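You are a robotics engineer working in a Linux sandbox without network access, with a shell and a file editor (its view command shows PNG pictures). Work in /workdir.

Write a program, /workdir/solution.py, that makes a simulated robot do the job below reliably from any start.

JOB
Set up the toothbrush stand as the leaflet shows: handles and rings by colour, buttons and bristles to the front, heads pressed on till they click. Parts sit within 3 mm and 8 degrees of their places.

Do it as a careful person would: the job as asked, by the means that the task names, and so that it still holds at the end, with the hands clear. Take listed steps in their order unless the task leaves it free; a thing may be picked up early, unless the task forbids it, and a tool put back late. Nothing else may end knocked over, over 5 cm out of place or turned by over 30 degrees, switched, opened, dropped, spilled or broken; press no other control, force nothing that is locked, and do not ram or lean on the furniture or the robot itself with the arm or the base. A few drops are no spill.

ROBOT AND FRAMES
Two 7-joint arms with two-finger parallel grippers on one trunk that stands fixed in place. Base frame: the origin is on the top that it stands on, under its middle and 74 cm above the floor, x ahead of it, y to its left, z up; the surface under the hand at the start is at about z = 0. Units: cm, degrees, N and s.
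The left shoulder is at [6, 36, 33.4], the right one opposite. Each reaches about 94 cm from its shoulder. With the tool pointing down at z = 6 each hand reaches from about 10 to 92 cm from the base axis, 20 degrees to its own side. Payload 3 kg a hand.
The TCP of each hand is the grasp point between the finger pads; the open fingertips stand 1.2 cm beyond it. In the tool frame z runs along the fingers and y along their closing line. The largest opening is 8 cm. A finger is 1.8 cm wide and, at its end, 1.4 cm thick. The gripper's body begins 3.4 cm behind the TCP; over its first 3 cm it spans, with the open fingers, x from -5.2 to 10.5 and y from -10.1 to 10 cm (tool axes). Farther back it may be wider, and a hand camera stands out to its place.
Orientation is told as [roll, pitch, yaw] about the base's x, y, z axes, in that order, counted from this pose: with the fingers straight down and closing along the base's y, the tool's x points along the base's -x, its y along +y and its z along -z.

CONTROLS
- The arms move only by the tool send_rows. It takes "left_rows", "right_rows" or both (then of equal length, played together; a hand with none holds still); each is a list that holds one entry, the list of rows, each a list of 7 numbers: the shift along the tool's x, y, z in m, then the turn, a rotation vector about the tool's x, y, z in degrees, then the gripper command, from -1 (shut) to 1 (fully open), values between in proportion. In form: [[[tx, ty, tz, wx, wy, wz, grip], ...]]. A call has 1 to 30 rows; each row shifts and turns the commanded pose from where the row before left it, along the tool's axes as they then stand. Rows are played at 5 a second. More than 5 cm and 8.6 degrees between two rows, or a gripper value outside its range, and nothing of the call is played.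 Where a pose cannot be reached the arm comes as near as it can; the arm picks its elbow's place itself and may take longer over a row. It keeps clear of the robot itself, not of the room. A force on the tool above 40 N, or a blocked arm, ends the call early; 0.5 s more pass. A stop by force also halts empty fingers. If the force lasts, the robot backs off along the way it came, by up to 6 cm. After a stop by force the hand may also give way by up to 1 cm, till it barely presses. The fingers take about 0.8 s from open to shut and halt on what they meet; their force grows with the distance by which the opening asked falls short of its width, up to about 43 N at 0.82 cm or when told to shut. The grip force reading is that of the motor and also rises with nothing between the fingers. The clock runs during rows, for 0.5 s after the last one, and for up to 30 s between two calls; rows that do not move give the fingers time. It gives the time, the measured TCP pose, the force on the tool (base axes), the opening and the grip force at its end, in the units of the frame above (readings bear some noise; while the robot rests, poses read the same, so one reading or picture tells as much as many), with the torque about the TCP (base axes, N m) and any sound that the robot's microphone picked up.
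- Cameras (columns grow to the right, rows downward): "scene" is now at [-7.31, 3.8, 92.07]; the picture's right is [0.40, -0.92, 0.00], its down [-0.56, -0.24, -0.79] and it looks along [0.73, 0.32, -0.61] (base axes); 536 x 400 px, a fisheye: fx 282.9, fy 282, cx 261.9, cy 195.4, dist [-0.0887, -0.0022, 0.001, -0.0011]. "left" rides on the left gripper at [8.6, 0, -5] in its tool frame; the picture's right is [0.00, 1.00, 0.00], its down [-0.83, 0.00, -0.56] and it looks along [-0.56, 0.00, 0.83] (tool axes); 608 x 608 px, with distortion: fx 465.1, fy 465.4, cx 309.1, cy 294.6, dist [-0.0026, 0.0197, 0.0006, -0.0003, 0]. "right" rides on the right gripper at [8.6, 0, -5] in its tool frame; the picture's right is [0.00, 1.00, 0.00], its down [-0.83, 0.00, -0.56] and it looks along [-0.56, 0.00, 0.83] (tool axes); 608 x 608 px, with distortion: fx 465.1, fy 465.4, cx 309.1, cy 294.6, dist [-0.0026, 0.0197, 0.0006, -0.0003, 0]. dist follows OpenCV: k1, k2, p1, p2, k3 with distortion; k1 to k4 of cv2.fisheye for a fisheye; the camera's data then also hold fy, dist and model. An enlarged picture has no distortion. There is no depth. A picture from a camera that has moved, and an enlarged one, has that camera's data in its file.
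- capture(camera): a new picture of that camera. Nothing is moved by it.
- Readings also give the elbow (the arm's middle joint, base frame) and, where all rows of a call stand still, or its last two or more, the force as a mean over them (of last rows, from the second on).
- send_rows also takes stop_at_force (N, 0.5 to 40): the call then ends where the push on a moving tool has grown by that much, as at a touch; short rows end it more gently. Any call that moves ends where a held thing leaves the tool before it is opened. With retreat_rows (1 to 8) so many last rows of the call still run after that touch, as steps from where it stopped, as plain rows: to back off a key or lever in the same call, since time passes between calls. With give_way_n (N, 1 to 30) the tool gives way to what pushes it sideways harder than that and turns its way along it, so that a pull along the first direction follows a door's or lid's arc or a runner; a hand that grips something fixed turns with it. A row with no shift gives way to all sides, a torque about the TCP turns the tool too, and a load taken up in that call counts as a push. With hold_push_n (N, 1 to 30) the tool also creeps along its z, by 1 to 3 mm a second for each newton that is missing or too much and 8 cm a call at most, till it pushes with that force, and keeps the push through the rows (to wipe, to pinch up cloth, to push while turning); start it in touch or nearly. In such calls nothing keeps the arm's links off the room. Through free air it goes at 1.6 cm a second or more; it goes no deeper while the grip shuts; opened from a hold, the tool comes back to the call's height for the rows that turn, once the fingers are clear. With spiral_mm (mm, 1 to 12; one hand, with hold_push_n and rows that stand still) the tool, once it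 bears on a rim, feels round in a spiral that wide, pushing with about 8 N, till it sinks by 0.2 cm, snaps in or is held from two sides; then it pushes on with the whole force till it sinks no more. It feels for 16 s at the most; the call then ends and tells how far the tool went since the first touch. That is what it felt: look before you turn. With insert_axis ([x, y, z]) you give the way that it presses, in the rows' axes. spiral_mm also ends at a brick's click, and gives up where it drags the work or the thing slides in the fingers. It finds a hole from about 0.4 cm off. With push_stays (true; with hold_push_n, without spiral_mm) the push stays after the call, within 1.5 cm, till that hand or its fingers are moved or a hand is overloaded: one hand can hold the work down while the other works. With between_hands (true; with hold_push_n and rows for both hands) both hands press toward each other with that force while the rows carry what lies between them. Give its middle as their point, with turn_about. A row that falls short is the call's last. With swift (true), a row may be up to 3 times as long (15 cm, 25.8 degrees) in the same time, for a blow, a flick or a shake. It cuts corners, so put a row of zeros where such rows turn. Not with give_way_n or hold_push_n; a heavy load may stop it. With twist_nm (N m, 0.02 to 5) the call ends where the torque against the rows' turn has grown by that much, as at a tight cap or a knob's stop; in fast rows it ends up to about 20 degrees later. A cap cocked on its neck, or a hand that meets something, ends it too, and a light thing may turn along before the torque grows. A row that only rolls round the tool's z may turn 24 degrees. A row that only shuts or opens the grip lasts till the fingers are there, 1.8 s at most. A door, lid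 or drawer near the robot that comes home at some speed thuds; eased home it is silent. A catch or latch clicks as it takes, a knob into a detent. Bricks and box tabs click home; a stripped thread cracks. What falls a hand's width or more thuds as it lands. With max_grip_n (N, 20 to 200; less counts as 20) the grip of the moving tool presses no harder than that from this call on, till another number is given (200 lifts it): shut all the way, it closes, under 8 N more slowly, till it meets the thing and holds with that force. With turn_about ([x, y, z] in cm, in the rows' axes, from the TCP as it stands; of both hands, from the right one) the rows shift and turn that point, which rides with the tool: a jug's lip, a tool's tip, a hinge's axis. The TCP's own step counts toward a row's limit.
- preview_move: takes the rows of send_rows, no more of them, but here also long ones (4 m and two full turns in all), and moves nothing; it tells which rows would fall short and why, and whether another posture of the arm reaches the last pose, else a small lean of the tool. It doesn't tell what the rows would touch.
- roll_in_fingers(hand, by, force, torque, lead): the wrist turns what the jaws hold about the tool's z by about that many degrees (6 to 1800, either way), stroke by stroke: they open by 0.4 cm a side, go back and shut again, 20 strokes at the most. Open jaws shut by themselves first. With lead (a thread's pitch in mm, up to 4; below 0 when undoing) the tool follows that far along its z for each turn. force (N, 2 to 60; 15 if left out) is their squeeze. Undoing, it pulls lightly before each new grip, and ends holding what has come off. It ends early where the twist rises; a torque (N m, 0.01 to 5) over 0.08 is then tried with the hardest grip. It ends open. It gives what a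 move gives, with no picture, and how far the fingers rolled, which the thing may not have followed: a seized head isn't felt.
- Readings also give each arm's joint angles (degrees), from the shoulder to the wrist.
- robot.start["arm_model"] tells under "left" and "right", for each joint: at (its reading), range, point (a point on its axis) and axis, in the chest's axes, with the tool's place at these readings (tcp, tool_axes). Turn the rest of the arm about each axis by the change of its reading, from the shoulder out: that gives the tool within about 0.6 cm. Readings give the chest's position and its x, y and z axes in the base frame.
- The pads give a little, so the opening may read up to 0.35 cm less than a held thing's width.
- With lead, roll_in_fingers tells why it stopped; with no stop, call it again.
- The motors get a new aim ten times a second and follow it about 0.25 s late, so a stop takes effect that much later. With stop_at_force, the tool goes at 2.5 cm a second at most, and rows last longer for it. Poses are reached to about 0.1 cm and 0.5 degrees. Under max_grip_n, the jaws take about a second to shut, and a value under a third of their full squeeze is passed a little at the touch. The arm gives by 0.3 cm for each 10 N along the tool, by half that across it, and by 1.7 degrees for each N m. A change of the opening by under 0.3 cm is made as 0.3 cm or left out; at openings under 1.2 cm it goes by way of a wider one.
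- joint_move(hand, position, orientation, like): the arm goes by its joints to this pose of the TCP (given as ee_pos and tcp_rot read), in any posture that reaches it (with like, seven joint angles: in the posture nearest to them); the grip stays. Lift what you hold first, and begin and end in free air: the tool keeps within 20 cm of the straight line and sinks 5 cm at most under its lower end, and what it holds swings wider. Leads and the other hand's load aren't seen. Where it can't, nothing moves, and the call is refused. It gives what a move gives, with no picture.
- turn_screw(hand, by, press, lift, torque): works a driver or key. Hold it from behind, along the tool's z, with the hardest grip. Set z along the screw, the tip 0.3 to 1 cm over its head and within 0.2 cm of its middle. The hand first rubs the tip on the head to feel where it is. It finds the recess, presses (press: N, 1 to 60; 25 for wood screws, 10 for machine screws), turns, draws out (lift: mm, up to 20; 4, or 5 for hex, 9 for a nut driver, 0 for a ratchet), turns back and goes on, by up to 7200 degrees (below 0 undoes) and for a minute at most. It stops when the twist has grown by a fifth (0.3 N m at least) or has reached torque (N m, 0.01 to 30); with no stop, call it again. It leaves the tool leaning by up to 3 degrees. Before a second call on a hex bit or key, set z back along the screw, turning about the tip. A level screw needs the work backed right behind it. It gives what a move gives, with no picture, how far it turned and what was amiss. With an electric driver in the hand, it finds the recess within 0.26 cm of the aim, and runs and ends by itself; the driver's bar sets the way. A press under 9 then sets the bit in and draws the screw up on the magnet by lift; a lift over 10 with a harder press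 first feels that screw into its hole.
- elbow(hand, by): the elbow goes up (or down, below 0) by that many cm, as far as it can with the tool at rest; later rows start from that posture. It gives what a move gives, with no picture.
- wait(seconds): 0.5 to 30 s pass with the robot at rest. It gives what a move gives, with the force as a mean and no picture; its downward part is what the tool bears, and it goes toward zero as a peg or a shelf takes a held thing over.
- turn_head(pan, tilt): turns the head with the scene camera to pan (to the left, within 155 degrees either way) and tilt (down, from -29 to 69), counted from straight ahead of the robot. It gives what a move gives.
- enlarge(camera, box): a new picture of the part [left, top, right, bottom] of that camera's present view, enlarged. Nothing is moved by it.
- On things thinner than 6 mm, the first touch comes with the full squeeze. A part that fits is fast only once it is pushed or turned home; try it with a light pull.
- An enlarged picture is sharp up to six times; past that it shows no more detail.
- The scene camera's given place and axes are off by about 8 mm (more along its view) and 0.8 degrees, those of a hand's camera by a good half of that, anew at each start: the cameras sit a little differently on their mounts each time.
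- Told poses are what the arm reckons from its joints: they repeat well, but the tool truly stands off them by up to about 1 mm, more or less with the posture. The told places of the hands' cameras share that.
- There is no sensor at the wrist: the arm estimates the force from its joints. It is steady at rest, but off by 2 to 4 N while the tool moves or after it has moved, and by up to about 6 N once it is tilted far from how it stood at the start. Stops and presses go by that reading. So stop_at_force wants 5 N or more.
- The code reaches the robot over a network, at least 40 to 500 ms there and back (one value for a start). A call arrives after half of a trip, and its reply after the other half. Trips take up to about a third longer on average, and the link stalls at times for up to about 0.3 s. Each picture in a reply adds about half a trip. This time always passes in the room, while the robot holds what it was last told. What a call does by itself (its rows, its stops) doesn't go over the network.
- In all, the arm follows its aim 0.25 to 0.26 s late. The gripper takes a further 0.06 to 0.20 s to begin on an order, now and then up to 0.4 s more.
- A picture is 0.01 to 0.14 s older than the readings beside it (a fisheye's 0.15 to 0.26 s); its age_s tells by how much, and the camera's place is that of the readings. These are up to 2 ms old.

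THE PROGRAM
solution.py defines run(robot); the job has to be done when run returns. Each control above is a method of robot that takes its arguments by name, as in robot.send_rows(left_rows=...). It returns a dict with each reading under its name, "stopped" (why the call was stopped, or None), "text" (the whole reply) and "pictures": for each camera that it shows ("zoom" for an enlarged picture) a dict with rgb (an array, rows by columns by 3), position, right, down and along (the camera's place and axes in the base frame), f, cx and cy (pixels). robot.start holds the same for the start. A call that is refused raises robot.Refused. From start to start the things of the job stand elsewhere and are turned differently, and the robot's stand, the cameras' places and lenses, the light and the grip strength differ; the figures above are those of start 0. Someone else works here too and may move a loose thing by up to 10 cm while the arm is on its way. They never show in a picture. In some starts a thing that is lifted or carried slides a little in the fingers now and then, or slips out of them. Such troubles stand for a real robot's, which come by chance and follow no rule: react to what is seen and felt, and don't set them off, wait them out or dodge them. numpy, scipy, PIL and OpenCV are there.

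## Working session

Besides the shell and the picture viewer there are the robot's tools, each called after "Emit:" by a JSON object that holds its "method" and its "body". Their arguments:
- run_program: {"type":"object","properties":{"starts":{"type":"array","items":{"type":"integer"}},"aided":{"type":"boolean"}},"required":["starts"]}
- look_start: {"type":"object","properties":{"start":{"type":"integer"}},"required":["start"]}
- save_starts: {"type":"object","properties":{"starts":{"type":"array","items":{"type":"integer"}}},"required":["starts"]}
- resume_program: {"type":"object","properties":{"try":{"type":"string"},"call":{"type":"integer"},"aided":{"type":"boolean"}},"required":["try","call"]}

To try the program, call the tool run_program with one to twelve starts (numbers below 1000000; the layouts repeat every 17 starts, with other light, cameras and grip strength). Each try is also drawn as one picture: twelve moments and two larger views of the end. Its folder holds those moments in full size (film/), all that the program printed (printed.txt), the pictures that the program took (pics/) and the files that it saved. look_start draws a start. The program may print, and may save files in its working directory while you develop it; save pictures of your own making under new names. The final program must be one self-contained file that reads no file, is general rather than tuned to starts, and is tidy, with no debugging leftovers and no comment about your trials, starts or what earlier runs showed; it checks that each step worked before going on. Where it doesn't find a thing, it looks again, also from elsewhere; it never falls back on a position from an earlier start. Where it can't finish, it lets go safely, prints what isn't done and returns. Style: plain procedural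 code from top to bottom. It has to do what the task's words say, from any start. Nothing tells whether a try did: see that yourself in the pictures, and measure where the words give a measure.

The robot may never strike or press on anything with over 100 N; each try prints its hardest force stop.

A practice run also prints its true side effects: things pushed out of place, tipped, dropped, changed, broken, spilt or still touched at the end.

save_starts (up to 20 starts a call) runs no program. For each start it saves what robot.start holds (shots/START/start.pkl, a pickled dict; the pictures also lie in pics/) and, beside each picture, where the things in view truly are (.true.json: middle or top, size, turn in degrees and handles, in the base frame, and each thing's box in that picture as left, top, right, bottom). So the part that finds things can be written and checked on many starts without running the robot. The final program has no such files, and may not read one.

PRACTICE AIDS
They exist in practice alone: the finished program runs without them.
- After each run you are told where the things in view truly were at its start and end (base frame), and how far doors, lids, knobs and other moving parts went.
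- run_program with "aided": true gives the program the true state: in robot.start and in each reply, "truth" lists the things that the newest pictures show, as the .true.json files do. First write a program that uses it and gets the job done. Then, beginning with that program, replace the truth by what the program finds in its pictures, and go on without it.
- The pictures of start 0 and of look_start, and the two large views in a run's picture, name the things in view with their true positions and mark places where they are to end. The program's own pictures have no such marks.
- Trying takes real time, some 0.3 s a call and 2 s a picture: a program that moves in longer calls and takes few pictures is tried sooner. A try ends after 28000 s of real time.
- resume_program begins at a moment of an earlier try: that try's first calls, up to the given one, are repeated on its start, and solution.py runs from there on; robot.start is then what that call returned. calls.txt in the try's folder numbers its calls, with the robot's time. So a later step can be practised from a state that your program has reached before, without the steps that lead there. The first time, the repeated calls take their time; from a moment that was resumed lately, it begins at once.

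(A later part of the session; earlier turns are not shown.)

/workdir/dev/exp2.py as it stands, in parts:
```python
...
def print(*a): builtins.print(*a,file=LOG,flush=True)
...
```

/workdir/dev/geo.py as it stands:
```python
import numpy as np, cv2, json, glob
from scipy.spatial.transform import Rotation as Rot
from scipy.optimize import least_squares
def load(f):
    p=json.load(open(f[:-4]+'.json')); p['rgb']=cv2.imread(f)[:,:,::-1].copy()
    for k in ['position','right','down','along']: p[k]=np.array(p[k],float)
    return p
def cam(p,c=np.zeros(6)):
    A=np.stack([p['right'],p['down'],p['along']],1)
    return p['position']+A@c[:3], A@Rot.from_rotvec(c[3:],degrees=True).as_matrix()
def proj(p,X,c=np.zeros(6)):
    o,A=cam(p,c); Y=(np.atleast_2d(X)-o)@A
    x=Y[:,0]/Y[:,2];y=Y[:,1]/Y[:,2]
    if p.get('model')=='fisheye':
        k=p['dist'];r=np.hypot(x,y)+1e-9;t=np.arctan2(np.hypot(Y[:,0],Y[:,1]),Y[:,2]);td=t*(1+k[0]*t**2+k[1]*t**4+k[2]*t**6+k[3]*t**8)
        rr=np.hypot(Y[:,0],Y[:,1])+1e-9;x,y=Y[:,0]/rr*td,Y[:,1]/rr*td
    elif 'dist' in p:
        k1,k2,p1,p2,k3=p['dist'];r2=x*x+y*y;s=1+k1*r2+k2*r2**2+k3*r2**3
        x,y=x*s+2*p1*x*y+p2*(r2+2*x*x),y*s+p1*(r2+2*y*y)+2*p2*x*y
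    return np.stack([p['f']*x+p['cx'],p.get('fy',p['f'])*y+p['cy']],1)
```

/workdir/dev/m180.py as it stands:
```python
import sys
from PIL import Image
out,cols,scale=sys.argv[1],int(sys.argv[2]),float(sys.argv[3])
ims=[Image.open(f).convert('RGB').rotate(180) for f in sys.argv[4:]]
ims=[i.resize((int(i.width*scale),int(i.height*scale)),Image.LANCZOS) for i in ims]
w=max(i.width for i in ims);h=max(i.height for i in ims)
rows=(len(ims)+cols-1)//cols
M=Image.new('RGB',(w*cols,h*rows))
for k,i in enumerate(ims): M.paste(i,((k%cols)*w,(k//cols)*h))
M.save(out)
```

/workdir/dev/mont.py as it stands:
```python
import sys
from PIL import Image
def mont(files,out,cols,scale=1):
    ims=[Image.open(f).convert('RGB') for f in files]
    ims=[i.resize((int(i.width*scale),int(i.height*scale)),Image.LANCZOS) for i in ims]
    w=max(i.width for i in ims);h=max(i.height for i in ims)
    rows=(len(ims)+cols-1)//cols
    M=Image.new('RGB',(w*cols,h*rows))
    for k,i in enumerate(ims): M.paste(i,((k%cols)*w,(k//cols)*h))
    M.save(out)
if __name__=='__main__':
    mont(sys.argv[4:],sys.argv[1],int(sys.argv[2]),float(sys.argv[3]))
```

```bash
cd /workdir; python dev/mont.py view/a.png 4 0.7 runs/011_start0/pics/0{11,14,16,19,21,25,29,32}_left.png runs/011_start0/pics/0{38,40,43,45,48,51,55,59}_right.png; cat runs/011_start0/log.txt | cut -c1-220 | head -70; python dev/mont.py view/b.png 3 0.8 runs/011_start{0,7,14}/pics/*zoom.png; cat runs/011_start0/pics/002_zoom.json; cat runs/011_start0/pics/011_left.json
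```

```text
go l [38.0, 60.0, 40.0] err [0.07, 0.0, 0.04] [0.0, 0.0, 0.0] F [0.5, -0.1, -0.4] w 7.99 0.1 j [-7, -32, -25, 137, -14, 73, -25]  6.0 
go r [38.0, -60.0, 40.0] err [-0.08, 0.04, 0.03] [-0.1, -0.0, 0.1] F [1.5, -0.6, 0.1] w 7.99 0.0 j [-10, -31, -22, 137, -12, 73, -26]  9.3 
go l [42.09, 5.4, 36.0] err [0.0, 0.0, -0.05] [0.1, 0.1, -0.1] F [-1.4, 2.4, -0.4] w 7.99 0.0 j [24, -14, 15, 130, 4, 64, -3]  13.2 
go l [42.78, 0.81, 24.0] err [0.04, -0.0, -0.05] [0.0, 0.0, 0.1] F [-0.6, 0.9, 0.2] w 7.99 0.0 j [22, 0, 22, 133, 0, 47, 64]  15.9 
go l [49.05, -0.5, 24.0] err [-0.02, 0.01, -0.02] [-0.1, 0.2, 0.2] F [-1.6, -0.1, 0.4] w 7.99 0.1 j [19, 22, 24, 103, -8, 78, 6]  19.0 
go l [46.6, 7.37, 28.0] err [0.05, -0.04, -0.07] [0.0, 0.0, -0.0] F [0.3, -1.2, -1.5] w 7.99 0.0 j [10, -5, 24, 133, 3, 52, -62]  22.1 
go l [58.42, 9.03, 24.0] err [-0.03, -0.0, -0.02] [0.1, 0.0, 0.1] F [-0.3, 1.8, 0.4] w 7.99 0.2 j [3, 21, 21, 104, 11, 69, -131]  25.2 
go l [48.86, 0.69, 23.0] err [-0.05, 0.05, -0.05] [-0.1, -0.0, -0.1] F [-0.6, -0.2, 0.9] w 7.99 0.0 j [10, 10, 30, 124, -6, 48, -161]  28.2 
go l [48.86, 0.69, 33.0] err [0.05, 0.01, 0.0] [-0.1, -0.0, -0.1] F [0.9, 0.0, -2.1] w 7.99 0.2 j [9, 2, 31, 117, -1, 61, -165]  30.3 
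go l [58.77, -0.86, 33.0] err [0.03, 0.01, -0.07] [0.0, 0.1, -0.2] F [-0.9, 0.8, -2.3] w 7.99 0.1 j [10, 19, 28, 96, -10, 67, -161]  32.0 
go l [58.77, -0.86, 33.0] err [0.02, 0.01, -0.06] [0.0, 0.0, -0.2] F [-1.0, 0.9, -2.2] w 7.99 0.0 j [10, 19, 28, 96, -10, 67, -161]  33.7 
go l [59.29, 28.68, 33.0] err [0.03, -0.02, 0.0] [0.1, -0.1, -0.1] F [-1.3, -1.5, -0.2] w 7.99 0.3 j [-8, -2, 16, 121, 0, 61, -167]  36.4 
go l [59.29, 28.68, 33.0] err [0.04, -0.04, 0.0] [0.1, -0.1, -0.1] F [-1.4, -1.5, -0.2] w 7.99 0.0 j [-8, -2, 16, 121, 0, 61, -167]  38.1 
go l [54.23, 35.26, 33.0] err [0.01, -0.07, 0.01] [-0.2, 0.1, -0.2] F [1.6, 0.1, 0.1] w 7.99 0.0 j [-13, -11, 13, 131, 3, 60, -112]  41.0 
go l [38.0, 60.0, 40.0] err [0.06, -0.01, 0.1] [0.2, 0.3, -0.2] F [1.7, -2.2, -1.2] w 7.99 0.1 j [-32, -28, -4, 137, -2, 72, -98]  44.1 
go r [42.09, -1.8, 36.0] err [0.05, 0.05, 0.01] [0.1, 0.1, 0.0] F [-0.7, -2.2, 0.4] w 7.99 0.1 j [21, -10, 21, 125, 4, 64, -3]  48.2 
go r [42.72, 3.0, 24.0] err [0.03, 0.08, 0.01] [-0.1, -0.3, 0.0] F [1.4, 0.0, 1.4] w 7.99 0.0 j [22, 5, 26, 127, -3, 48, 66]  50.9 
go r [48.91, 4.66, 24.0] err [-0.01, 0.04, -0.07] [0.0, -0.1, -0.0] F [-2.0, -1.8, 0.1] w 7.99 0.0 j [20, 27, 28, 96, -11, 80, 8]  54.0 
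go r [46.89, -3.33, 28.0] err [0.04, 0.06, -0.01] [-0.1, -0.2, -0.1] F [2.5, 0.2, -0.5] w 7.99 0.1 j [6, -1, 33, 127, 0, 53, -60]  57.1 
go r [58.79, -4.34, 24.0] err [0.05, 0.0, -0.01] [-0.1, -0.0, -0.1] F [-0.6, -1.9, 1.2] w 7.99 0.1 j [-2, 28, 32, 98, 4, 71, -126]  60.1 
go r [48.79, 3.46, 23.0] err [-0.02, 0.03, -0.04] [-0.0, 0.1, 0.0] F [0.6, -0.6, -0.5] w 7.99 0.0 j [3, 17, 42, 118, -14, 51, -156]  63.2 
go r [48.79, 3.46, 33.0] err [-0.04, 0.03, -0.06] [-0.0, 0.1, 0.0] F [1.1, -1.5, 0.6] w 7.99 0.1 j [0, 8, 44, 111, -6, 63, -161]  65.3 
go r [58.61, 5.24, 33.0] err [0.06, 0.02, -0.05] [-0.2, 0.2, -0.2] F [0.6, -1.8, 0.0] w 7.99 0.2 j [6, 27, 39, 89, -18, 71, -156]  67.0 
go r [58.61, 5.24, 33.0] err [0.05, 0.02, -0.05] [-0.2, 0.2, -0.2] F [0.7, -2.1, 0.1] w 7.99 0.0 j [6, 27, 39, 89, -17, 71, -156]  68.7 
go r [59.32, -24.03, 33.0] err [0.01, 0.03, 0.05] [-0.0, -0.1, 0.3] F [0.2, -1.4, 1.3] w 7.99 0.1 j [-17, 0, 30, 119, 0, 61, -167]  71.4 
go r [59.32, -24.03, 33.0] err [0.01, 0.05, 0.05] [-0.0, -0.1, 0.3] F [0.1, -1.3, 1.5] w 7.99 0.1 j [-17, 0, 30, 119, 0, 61, -167]  73.0 
go r [54.83, -31.01, 33.0] err [0.02, 0.02, 0.01] [-0.1, -0.2, 0.2] F [0.5, -1.0, 1.3] w 7.99 0.0 j [-21, -11, 26, 130, 5, 60, -113]  76.0 
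go r [38.0, -60.0, 40.0] err [-0.03, 0.03, 0.14] [-0.3, -0.1, -0.0] F [1.0, -1.3, 0.0] w 7.99 0.0 j [-44, -29, 6, 137, 3, 72, -102]  79.2 
{"position": [-8.55, 0.01, 89.02], "right": [0.0012, -1.0, 0.0], "down": [-0.8472, -0.001, -0.5313], "along": [0.5313, 0.0006, -0.8472], "f": 781.1, "cx": 247.9, "cy": 253.5, "age_s": 0.203}{"position": [34.66, -2.1, 29.03], "right": [-0.3396, 0.9405, -0.0013], "down": [0.778, 0.2818, 0.5615], "along": [0.5285, 0.1898, -0.8275], "f": 465.1, "cx": 309.1, "cy": 294.6, "fy": 465.4, "dist": [-0.0026, 0.0197, 0.0006, -0.0003, 0], "model": "radial", "age_s": 0.026}
```

View /workdir/view/a.png

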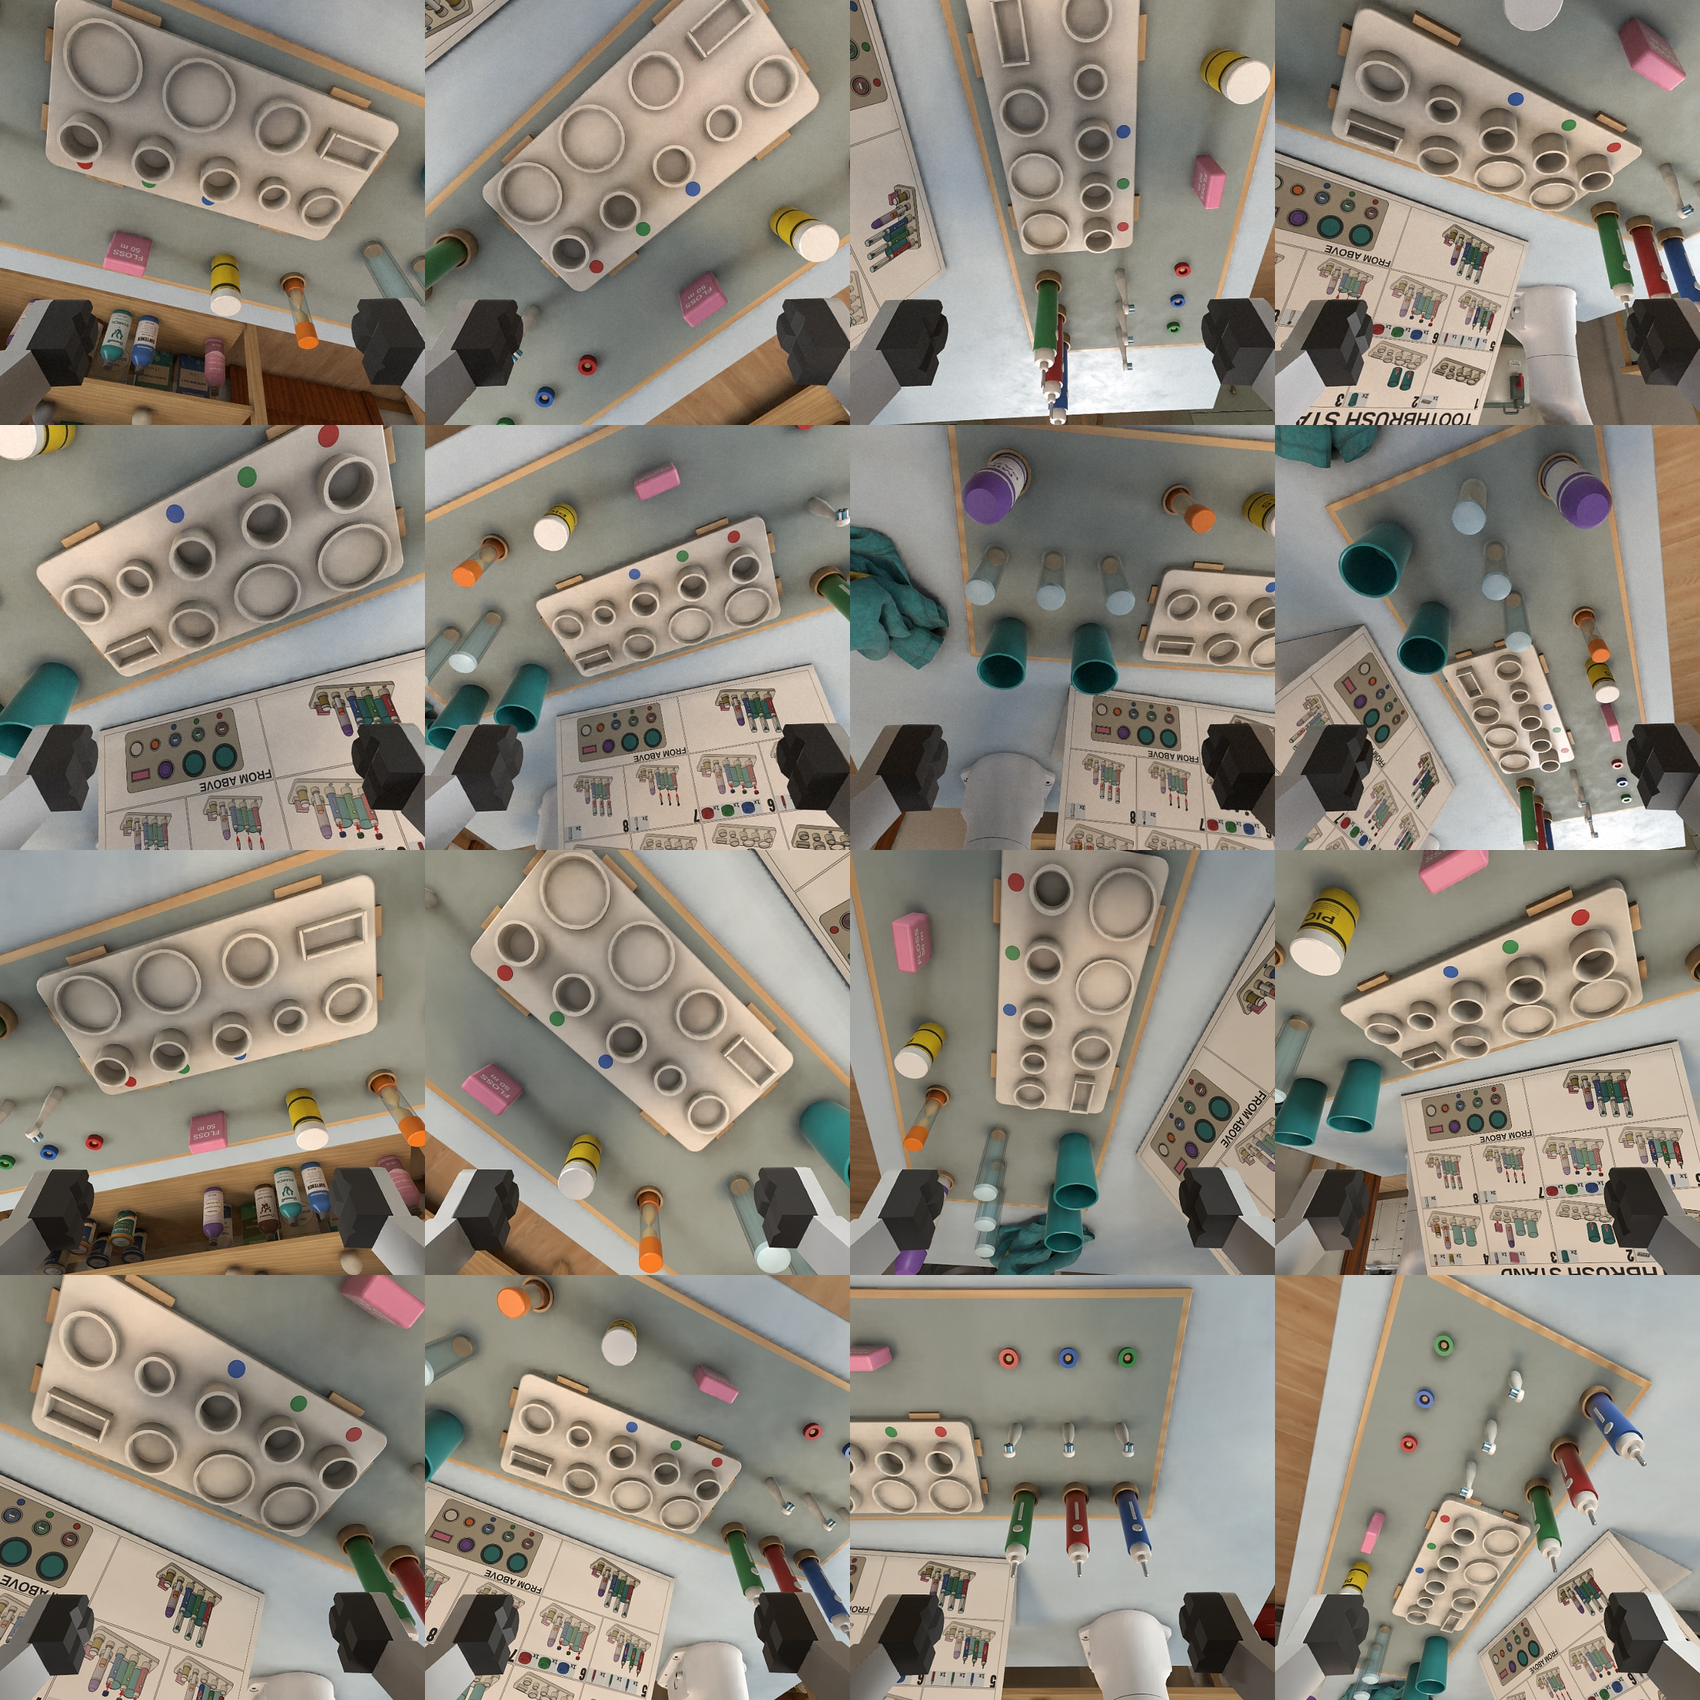

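View /workdir/view/b.png

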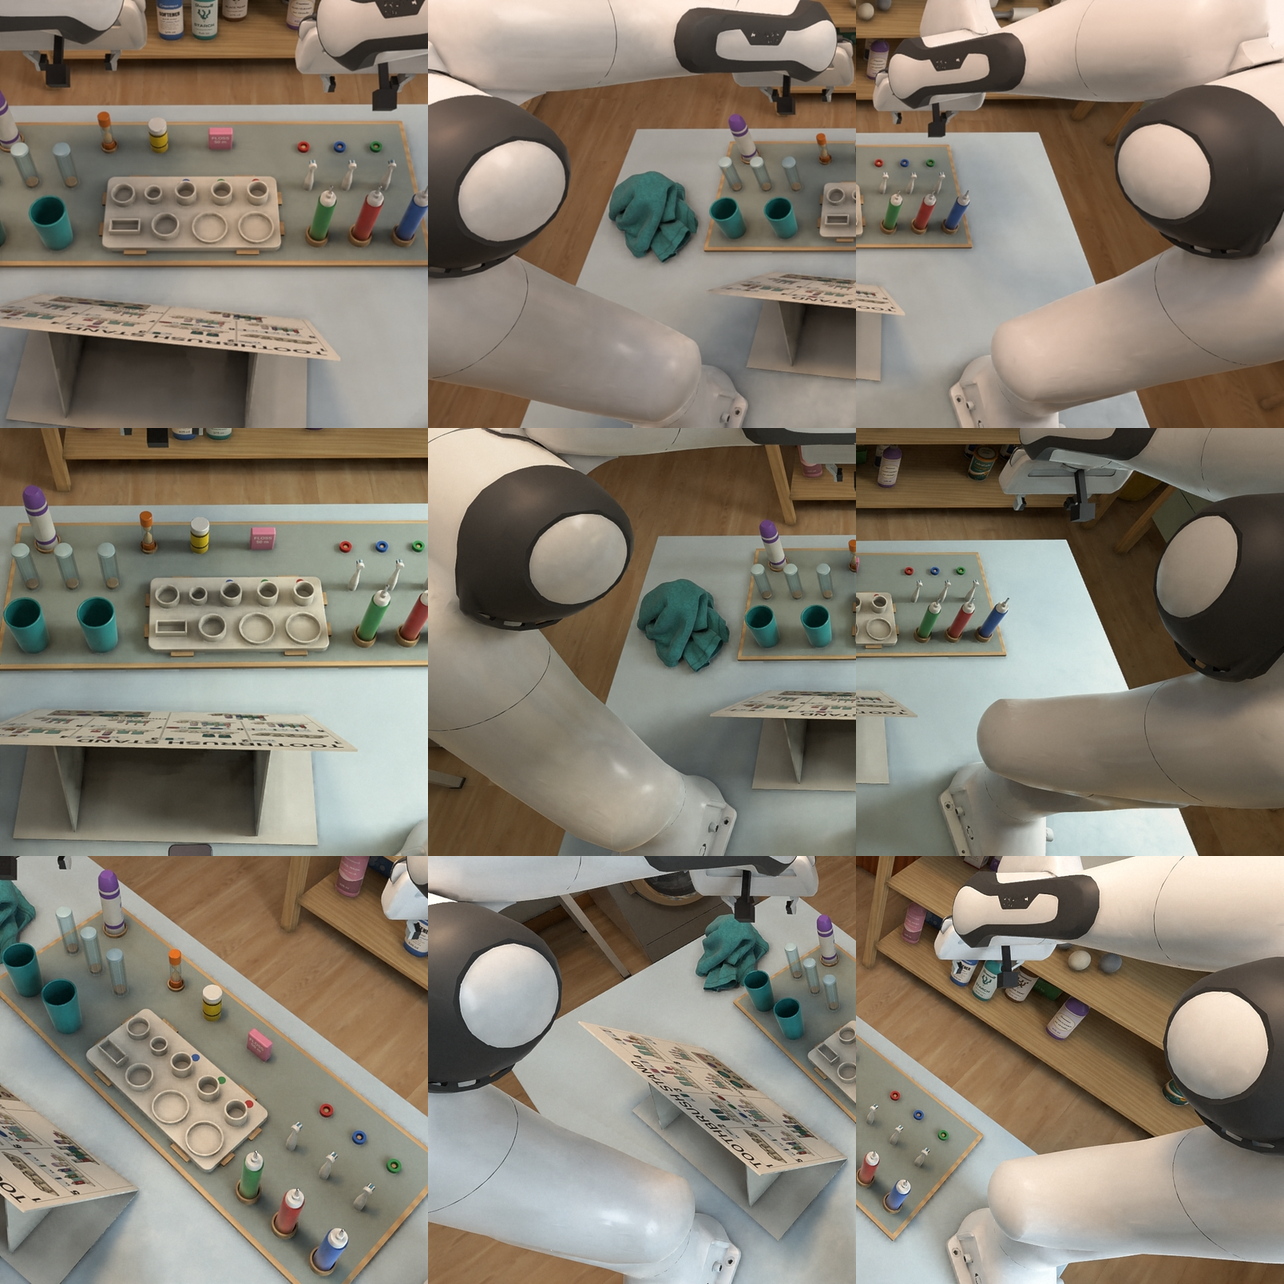

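```bash
cd /workdir; cat dev/meas.py dev/cal1.py; ls runs/008_start0/pics | grep png | tr '\n' ' '; ls runs/005_start0/pics runs/006_start0/pics | grep png | tr '\n' ' '; python -c "
import json;d=json.load(open('shots/0/pics/000_scene.true.json'))
for t in (d if isinstance(d,list) else d['things']): print(t)
"
```

```text
import sys;sys.path.insert(0,'dev')
from rect import *
from scipy import ndimage as ni
P=[load(f'runs/006_start0/pics/{n:03d}_right.png') for n in [17,20,22,24,27,29,32,34,36,39,41]]
def edges(p,u,n,w):
    if 'f32' not in p: p['f32']=cv2.GaussianBlur(p['rgb'].astype(np.float32),(0,0),.7)
    t=np.arange(-w-1,w+1.01,.5);q=(u[:,None]+t[None,:,None]*n[:,None]).astype(np.float32)
    I=cv2.remap(p['f32'],q[...,0],q[...,1],cv2.INTER_CUBIC)
    g=np.linalg.norm(I[:,2:]-I[:,:-2],axis=2);t=t[1:-1]
    k=np.argmax(g[:,1:-1]*np.exp(-.5*(t[1:-1]/w)**2),1)+1;i=np.arange(len(u));a,b,c=g[i,k-1],g[i,k],g[i,k+1]
    ok=(b>=a)&(b>=c)&(b>4)&(u>4).all(1)&(u<603).all(1)
    return t[k]+.25*(a-c)/np.minimum(a-2*b+c,-1e-3),ok
def fit(model,v,P,c,ws=(3,2,1.5,1.5)):
    v=np.array(v,float)
    for w in ws:
        M=[]
        for p in P:
            X,T=model(v);u=proj(p,X,c);t=proj(p,X+.01*T,c)-u;n=np.stack([-t[:,1],t[:,0]],1);n/=np.linalg.norm(n,axis=1)[:,None]
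            d,ok=edges(p,u,n,w);M.append((p,ok,n[ok],(u+d[:,None]*n)[ok]))
        f=lambda v:np.concatenate([((proj(p,model(v)[0][ok],c)-q)*n).sum(1) for p,ok,n,q in M if ok.any()])
        s=least_squares(f,v,loss='cauchy',f_scale=.5);v=s.x
    return v,np.median(abs(f(v))),len(f(v))
a=np.linspace(0,2*np.pi,60,endpoint=False);C=np.stack([np.cos(a),np.sin(a),0*a],1);T=np.stack([-np.sin(a),np.cos(a),0*a],1)
O=np.array([46.1,2,0])
def ring(v): return np.r_[O+v[:3]+v[3]*C,O+v[:3]+v[4]*C],np.r_[T,T]
if __name__=='__main__':
  for nm,v in dict(cup1=[-3.5,-10.5,3.1,2.6,2.9],cup2=[-3.5,-3,3.1,2.6,2.9],pump=[-3.5,4.2,3.9,1.95,2.25],red=[2.7,-11,4.7,1.45,1.75],green=[2.7,-5,4.7,1.45,1.75],blue=[2.7,1,4.7,1.45,1.75],timer=[2.7,6.4,3.9,1.2,1.5],pot=[2.7,11.5,3.5,1.75,2.05]).items():
    r=fit(ring,v,P,CR0);print(nm,np.round(r[0],3),r[1:])
  for y in (-11,-5,1):
    r=fit(lambda v:(O+v[:3]+v[3]*C,T),[5.7,y,2.15,.7],P,CR0);print('dot',np.round(r[0],3),r[1:])
  def box(v,hx,hy):
    s=np.linspace(-.8,.8,15);X=[];Tt=[]
    for g in (-1,1):
        X+=[np.stack([g*hx+0*s,s*hy,0*s],1),np.stack([s*hx,g*hy+0*s,0*s],1)];Tt+=[np.tile([0,1,0],(15,1)),np.tile([1,0,0],(15,1))]
    return O+v[:3]+np.concatenate(X),np.concatenate(Tt)
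  def box2(v):
    A,B=box(v,v[3],v[4]),box(v,v[5],v[6]);return np.r_[A[0],B[0]],np.r_[A[1],B[1]]
  r=fit(box2,[-3.5,10.7,3.7,.95,2.25,1.2,2.5],P,CR0);print('floss',np.round(r[0],3),r[1:])
  p=load('runs/006_start0/pics/048_right.png');q=load('runs/005_start0/pics/038_right.png');r=load('runs/005_start0/pics/040_right.png')
  save([rect(p,CR0,[41.6,-25.5,.9],[0,1,0],[0,0,1],(-2,2),(-1,16),60,.5),rect(q,CR0,[41.6,-25.5,.9],[0,1,0],[0,0,1],(-2,2),(-1,16),60,.5),rect(r,CR0,[51.6,-24.5,.9],[0,1,0],[0,0,1],(-1.5,1.5),(-1,7.5),120,.5),rect(load('runs/006_start0/pics/049_zoom.png'),CR0,[41.6,-25.5,.9],[0,1,0],[0,0,1],(-2,2),(7,15.5),120,.5)],'view/a.png')
import sys;sys.path.insert(0,'dev')
from geo import *
from scipy import ndimage as ni
P=[load(f'runs/006_start0/pics/{n:03d}_right.png') for n in [17,20,22,24,27,29,32,34,36,39,41]]
D=np.array([[51.8,-8.6,2.3],[51.8,-3,2.3],[51.8,2.6,2.3]])
def dots(p):
    hsv=cv2.cvtColor(p['rgb'],cv2.COLOR_RGB2HSV).astype(float);H,S=hsv[...,0],hsv[...,1]
    out=[]
    for k,m in enumerate([((H<6)|(H>170)),(H>50)&(H<78),(H>100)&(H<120)]):
        l,n=ni.label(m&(S>100));u=proj(p,D[k])[0];best=None
        for i in range(1,n+1):
            yy,xx=np.nonzero(l==i)
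            if len(yy)<60: continue
            d=np.hypot(xx.mean()-u[0],yy.mean()-u[1])
            if d<40 and (best is None or d<best[0]) and xx.min()>2 and yy.min()>2 and xx.max()<605: best=(d,i)
        if best:
            m=l==best[1];big=ni.binary_dilation(m,iterations=3);ring=ni.binary_dilation(big,iterations=1)&~big
            I=p['rgb'].astype(float);a=np.median(I[ni.binary_erosion(m,iterations=2)],0);b=np.median(I[ring],0)
            w=np.clip(((I-b)@(a-b))/((a-b)@(a-b)),0,1);w=np.clip((w-.2)/.6,0,1)*big;yy,xx=np.mgrid[:608,:608]
            out.append((k,(w*xx).sum()/w.sum(),(w*yy).sum()/w.sum(),w.sum()))
    return out
O=[dots(p) for p in P];print([len(o) for o in O])
def res(v):
    return np.concatenate([proj(p,v[6:].reshape(3,3)[k],v[:6])[0]-(x,y) for p,o in zip(P,O) for k,x,y,a in o])
s=least_squares(res,np.r_[np.zeros(6),D.ravel()]);print(np.round(s.x,3));r=res(s.x).reshape(-1,2);print(np.round(r,1).tolist(),r.std())
print(np.sqrt(np.diag(np.linalg.inv(s.jac.T@s.jac))).round(3)*r.std())
000_left.png 000_right.png 000_scene.png 012_left.png 014_left.png 020_left.png 023_left.png 027_left.png 033_left.png 035_left.png 042_left.png 044_left.png 048_left.png 054_left.png 056_left.png 062_left.png 065_left.png 068_left.png 075_left.png 077_left.png 083_left.png 086_left.png 090_left.png 096_left.png 098_left.png 104_left.png 106_left.png 110_left.png 116_left.png 118_left.png 124_left.png 126_left.png 130_left.png 138_right.png 140_right.png 146_right.png 148_right.png 152_right.png 157_right.png 159_right.png 165_right.png 168_right.png 171_right.png 177_right.png 179_right.png 185_right.png 187_right.png 190_right.png 196_right.png 198_right.png 203_right.png 206_right.png 209_right.png 214_right.png 216_right.png 222_right.png 224_right.png 227_right.png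 233_right.png 235_right.png 241_right.png 243_right.png 246_right.png 251_right.png 254_right.png 259_right.png 261_right.png 265_right.png 270_right.png 272_right.png 278_right.png 280_right.png 283_right.png 288_right.png 291_right.png 296_right.png 298_right.png 301_right.png 309_left.png 311_left.png 316_left.png 320_left.png 323_left.png 328_left.png 330_left.png 336_left.png 339_left.png 342_left.png 348_left.png 350_left.png 355_left.png 358_left.png 362_left.png 365_left.png 000_left.png 000_right.png 000_scene.png 007_left.png 009_zoom.png 010_zoom.png 011_zoom.png 012_zoom.png 013_zoom.png 014_zoom.png 015_zoom.png 016_zoom.png 017_zoom.png 019_left.png 022_left.png 027_left.png 029_left.png 036_right.png 038_right.png 040_right.png 000_left.png 000_right.png 000_scene.png 005_right.png 007_right.png 008_zoom.png 011_right.png 012_zoom.png 017_right.png 020_right.png 022_right.png 024_right.png 027_right.png 029_right.png 032_right.png 034_right.png 036_right.png 039_right.png 041_right.png 043_right.png 046_right.png 048_right.png 049_zoom.png 053_right.png 054_zoom.png 056_right.png 057_zoom.png {'name': 'toothbrush handle', 'centre': [41.6, -25.5, 8.4], 'size': [2.7, 2.7, 15.0], 'yaw': 90.0, 'tilt': 0, 'foot_top_z': [0.9, 15.9], 'box': [387, 320, 407, 342]}
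{'name': 'marker ring', 'centre': [60.1, -18.0, 1.3], 'size': [2.0, 2.0, 0.8], 'yaw': 90.0, 'tilt': 0, 'foot_top_z': [0.9, 1.7]}
{'name': 'travel cover', 'centre': [52.6, 23.0, 5.9], 'size': [2.9, 2.9, 10.0], 'yaw': 90.0, 'tilt': 0, 'foot_top_z': [0.9, 10.9], 'box': [277, 268, 286, 289]}
{'name': 'toothbrush handle', 'centre': [41.6, -18.5, 8.4], 'size': [2.7, 2.7, 15.0], 'yaw': 90.0, 'tilt': 0, 'foot_top_z': [0.9, 15.9], 'box': [370, 317, 389, 339]}
{'name': 'marker ring', 'centre': [60.1, -31.0, 1.3], 'size': [2.0, 2.0, 0.8], 'yaw': 90.0, 'tilt': 0, 'foot_top_z': [0.9, 1.7]}
{'name': 'travel cover', 'centre': [52.6, 29.8, 5.9], 'size': [2.9, 2.9, 10.0], 'yaw': 90.0, 'tilt': 0, 'foot_top_z': [0.9, 10.9], 'box': [260, 263, 269, 282]}
{'name': 'toothbrush handle', 'centre': [41.6, -32.5, 8.4], 'size': [2.7, 2.7, 15.0], 'yaw': 90.0, 'tilt': 0, 'foot_top_z': [0.9, 15.9], 'box': [402, 323, 423, 345]}
{'name': 'marker ring', 'centre': [60.1, -24.5, 1.3], 'size': [2.0, 2.0, 0.8], 'yaw': 90.0, 'tilt': 0, 'foot_top_z': [0.9, 1.7]}
{'name': 'travel cover', 'centre': [52.6, 36.6, 5.9], 'size': [2.9, 2.9, 10.0], 'yaw': 90.0, 'tilt': 0, 'foot_top_z': [0.9, 10.9], 'box': [245, 257, 254, 277]}
{'name': 'rinsing cup', 'centre': [41.6, 24.0, 5.2], 'size': [5.7, 5.6, 8.5], 'yaw': 90.0, 'tilt': 0, 'foot_top_z': [0.9, 9.4], 'box': [259, 289, 276, 311]}
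{'name': 'rinsing cup', 'centre': [41.6, 35.0, 5.2], 'size': [5.7, 5.6, 8.5], 'yaw': 90.0, 'tilt': 0, 'foot_top_z': [0.9, 9.4], 'box': [231, 278, 247, 302]}
{'name': 'toothpaste pump', 'centre': [61.6, 35.0, 7.7], 'size': [3.6, 3.6, 13.6], 'yaw': 90.0, 'tilt': 0, 'foot_top_z': [0.9, 14.5], 'box': [258, 237, 266, 264]}
{'name': 'sand timer', 'centre': [60.6, 17.0, 5.2], 'size': [2.1, 2.1, 8.6], 'yaw': 90.0, 'tilt': 0, 'foot_top_z': [0.9, 9.5], 'box': [299, 261, 307, 278]}
{'name': 'dental pick pot', 'centre': [60.6, 8.0, 4.1], 'size': [3.2, 3.2, 6.4], 'yaw': 90.0, 'tilt': 0, 'foot_top_z': [0.9, 7.3], 'box': [319, 269, 329, 285]}
{'name': 'floss case', 'centre': [60.6, -3.0, 3.2], 'size': [4.2, 1.6, 4.6], 'yaw': 90.0, 'tilt': 0, 'foot_top_z': [0.9, 5.5], 'box': [342, 280, 356, 291]}
{'name': 'brush head', 'centre': [51.7, -31.0, 4.4], 'size': [1.4, 1.6, 6.9], 'yaw': 90.0, 'tilt': 0, 'foot_top_z': [0.9, 7.8], 'box': [404, 309, 414, 322]}
```

```bash
cd /workdir; P=runs/008_start0/pics; python dev/m180.py view/a.png 6 0.5 $P/{012,020,054,062,075,083,096,104,116,124}_left.png $P/{138,146,196,203,251,259}_right.png $P/{309,316}_left.png
```

```text
(no output)
```

View /workdir/view/a.png

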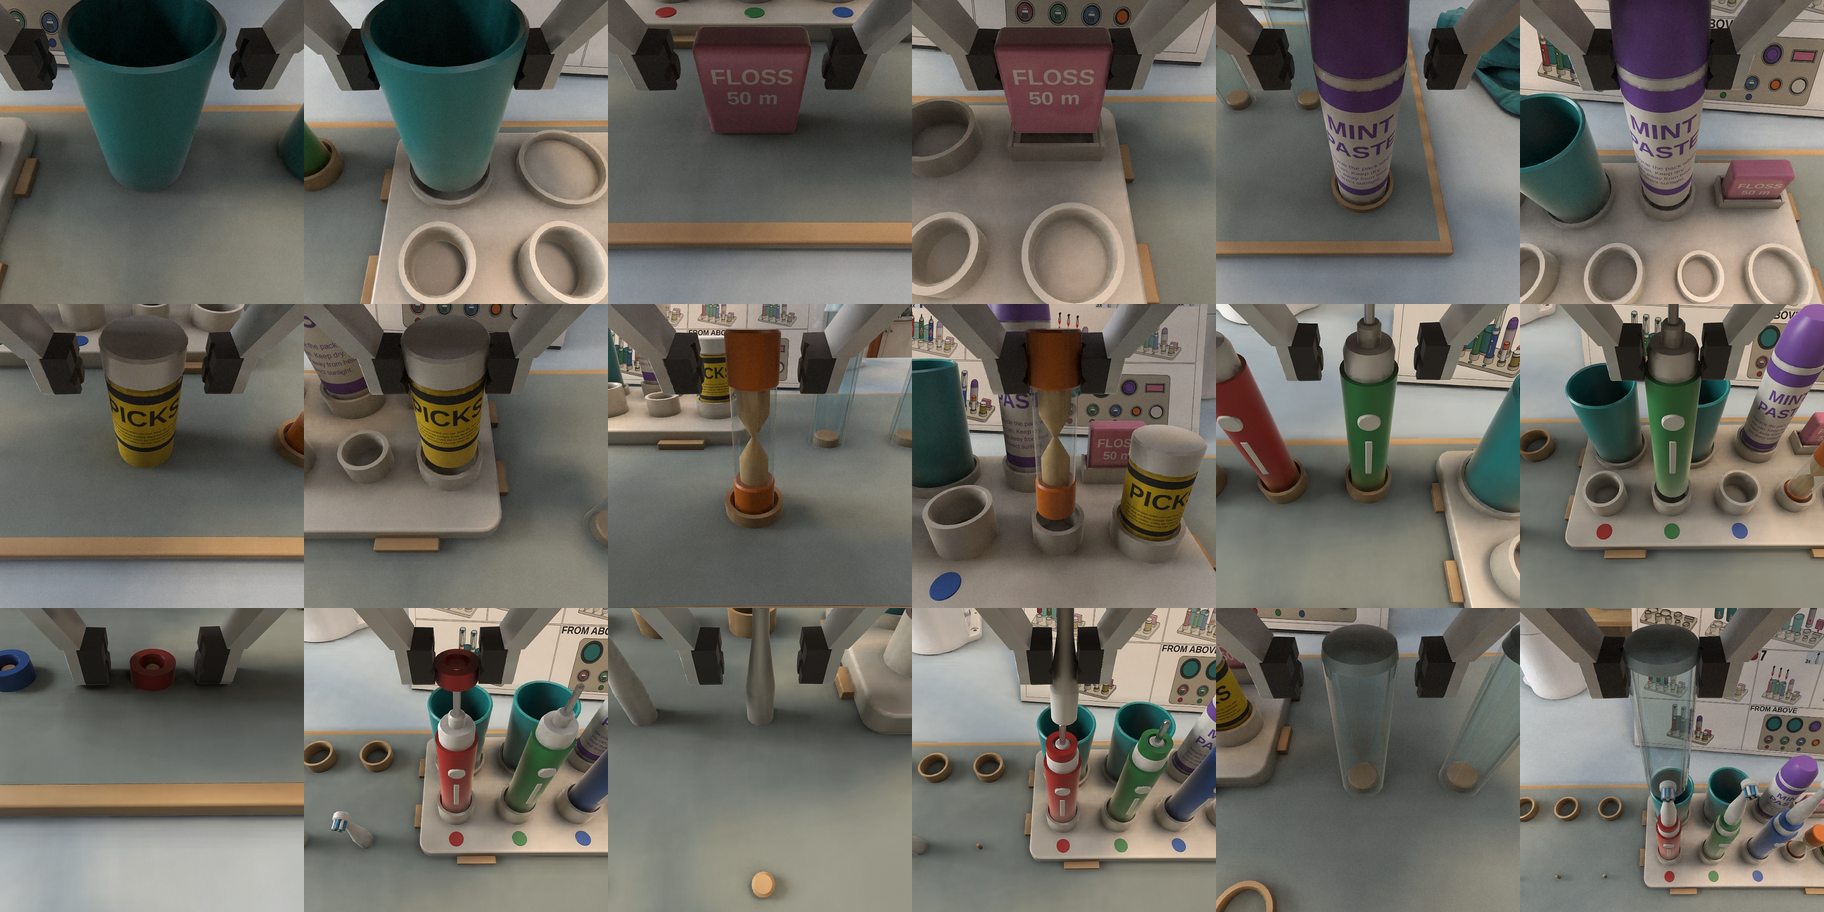

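```bash
cd /workdir; mkdir -p src; cat > src/a_maths.py <<'EOF'
"""Sets up the toothbrush stand in the order of its leaflet.

Lengths are in cm and angles in degrees. A pose is a 4 x 4 matrix. The frame of
a part has its origin in the middle of its foot, z along its axis and x to its
front. The frame of the stand lies on its plate, with x to the side of the dots.
"""
import cv2
import numpy as np
from scipy.optimize import least_squares
from scipy.spatial.transform import Rotation

UP = np.array([0.0, 0.0, 1.0])


# ------------------------------------------------------------------ poses

def frame(origin=(0, 0, 0), turn=(0, 0, 0)):
    """The pose with this origin and this rotation vector."""
    pose = np.eye(4)
    pose[:3, :3] = cv2.Rodrigues(np.radians(np.array(turn, float)))[0]
    pose[:3, 3] = origin
    return pose


def inverse(pose):
    return np.linalg.inv(pose)


def carry(pose, points):
    return np.asarray(points, float) @ pose[:3, :3].T + pose[:3, 3]


def moved(pose, by):
    return frame(by) @ pose


def rotation_of(pose):
    return Rotation.from_matrix(pose[:3, :3]).as_rotvec(degrees=True)


def heading(vector):
    return np.degrees(np.arctan2(vector[1], vector[0]))


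def direction(angle):
    return np.array([np.cos(np.radians(angle)), np.sin(np.radians(angle)), 0.0])


def wrap(angle, period=360.0):
    return (angle + period / 2) % period - period / 2


def lean_of(pose):
    return np.degrees(np.arccos(np.clip(pose[2, 2], -1, 1)))


def length(vectors):
    return np.linalg.norm(vectors, axis=-1)


def unit(vectors):
    return vectors / np.maximum(length(vectors)[..., None], 1e-9)


def grid(*axes):
    return np.stack(np.meshgrid(*axes, indexing='ij'), -1).reshape(-1, len(axes)).astype(float)


def span(half, step):
    count = int(round(half / step))
    return np.arange(-count, count + 1) * step


EOF
cat > dev/cal0.py <<'EOF'
# quick calibration of both hands in a 011 run, with the old helpers
import sys;sys.path.insert(0,'dev')
from rect import *
import glob,re
def edges(p,u,n,w):
    if 'f32' not in p: p['f32']=cv2.GaussianBlur(p['rgb'].astype(np.float32),(0,0),.7)
    t=np.arange(-w-1,w+1.01,.5);q=(u[:,None]+t[None,:,None]*n[:,None]).astype(np.float32)
    I=cv2.remap(p['f32'],q[...,0],q[...,1],cv2.INTER_CUBIC)
    g=np.linalg.norm(I[:,2:]-I[:,:-2],axis=2);t=t[1:-1]
    k=np.argmax(g[:,1:-1]*np.exp(-.5*(t[1:-1]/w)**2),1)+1;i=np.arange(len(u));a,b,c=g[i,k-1],g[i,k],g[i,k+1]
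    ok=(b>=a)&(b>=c)&(b>4)&(u>4).all(1)&(u<603).all(1)
    return t[k]+.25*(a-c)/np.minimum(a-2*b+c,-1e-3),ok
from scipy import ndimage as ni
D=np.array([[51.8,-9,2.3],[51.8,-3,2.3],[51.8,3,2.3]])
def dots(p):
    hsv=cv2.cvtColor(p['rgb'],cv2.COLOR_RGB2HSV).astype(float);H,S=hsv[...,0],hsv[...,1];out=[]
    for k,m in enumerate([((H<6)|(H>170)),(H>50)&(H<78),(H>100)&(H<120)]):
        l,n=ni.label(m&(S>80));u=proj(p,D[k])[0];best=None
        for i in range(1,n+1):
            yy,xx=np.nonzero(l==i)
            if len(yy)<60: continue
            d=np.hypot(xx.mean()-u[0],yy.mean()-u[1])
            if d<40 and (best is None or d<best[0]) and xx.min()>2 and yy.min()>2 and xx.max()<605: best=(d,xx.mean(),yy.mean())
        if best: out.append((k,*best[1:]))
    return out
SO=[(-3.6,-10.5,.8,2.63,2.9),(-3.6,-3,.8,2.63,2.9),(-3.6,4.2,1.6,1.96,2.23),(2.6,-11,2.4,1.505,1.77),(2.6,-5,2.4,1.505,1.77),(2.6,1,2.4,1.505,1.77),(2.6,6.4,1.6,1.21,1.48),(2.6,11.5,1.4,1.71,1.98)]
a=np.linspace(0,2*np.pi,40,endpoint=False);C=np.stack([np.cos(a),np.sin(a),0*a],1);T0=np.stack([-np.sin(a),np.cos(a),0*a],1)
X0=np.concatenate([np.array(s[:3])+r*C for s in SO for r in s[3:]]);T0=np.tile(T0,(16,1))
for h in ('left','right'):
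    P=[load(f) for f in sorted(glob.glob(f'runs/011_start0/pics/*_{h}.png'))[1:7]]
    O=[dots(p) for p in P[1:]]
    s=least_squares(lambda v:np.r_[np.concatenate([proj(p,D[k]+v[6:],v[:6])[0]-(x,y) for p,o in zip(P[1:],O) for k,x,y in o]),v*.5],np.zeros(9),loss='soft_l1');v=np.r_[s.x,0]
    M=lambda v:X0@Rot.from_euler('z',v[9],degrees=True).as_matrix().T+[46.1,2,2.3]+v[6:9]
    for w in (4,3,2,2,1.5,1.5):
        L=[]
        for p in P:
            u=proj(p,M(v),v[:6]);t=proj(p,M(v)+.01*T0,v[:6])-u;n=np.stack([-t[:,1],t[:,0]],1);n/=np.linalg.norm(n,axis=1)[:,None];d,ok=edges(p,u,n,w);L.append((p,ok,n[ok],(u+d[:,None]*n)[ok]))
        f=lambda v:np.concatenate([((proj(p,M(v)[ok],v[:6])-q)*n).sum(1) for p,ok,n,q in L])
        v=least_squares(f,v,loss='cauchy',f_scale=.5).x
    print(h,np.round(v,3).tolist(),np.median(abs(f(v))),len(f(v)))
EOF
python dev/cal0.py
```

```text
left [-0.29, 0.324, 0.023, -0.176, 0.133, 0.159, -0.053, 0.014, 0.057, 0.06] 0.15987894644763118 3008
right [0.187, -0.457, -0.811, 0.298, 0.044, 0.333, 0.035, 0.028, -0.097, 0.055] 0.11852799229291625 3129
```

```bash
cd /workdir; python dev/mont.py view/b.png 4 0.6 runs/005_start0/pics/0{19,22,27,29}_left.png runs/005_start0/pics/0{36,38,40}_right.png runs/006_start0/pics/0{43,46,48,53,56}_right.png runs/006_start0/pics/0{49,54,57}_zoom.png runs/008_start0/pics/365_left.png
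```

```text
(no output)
```

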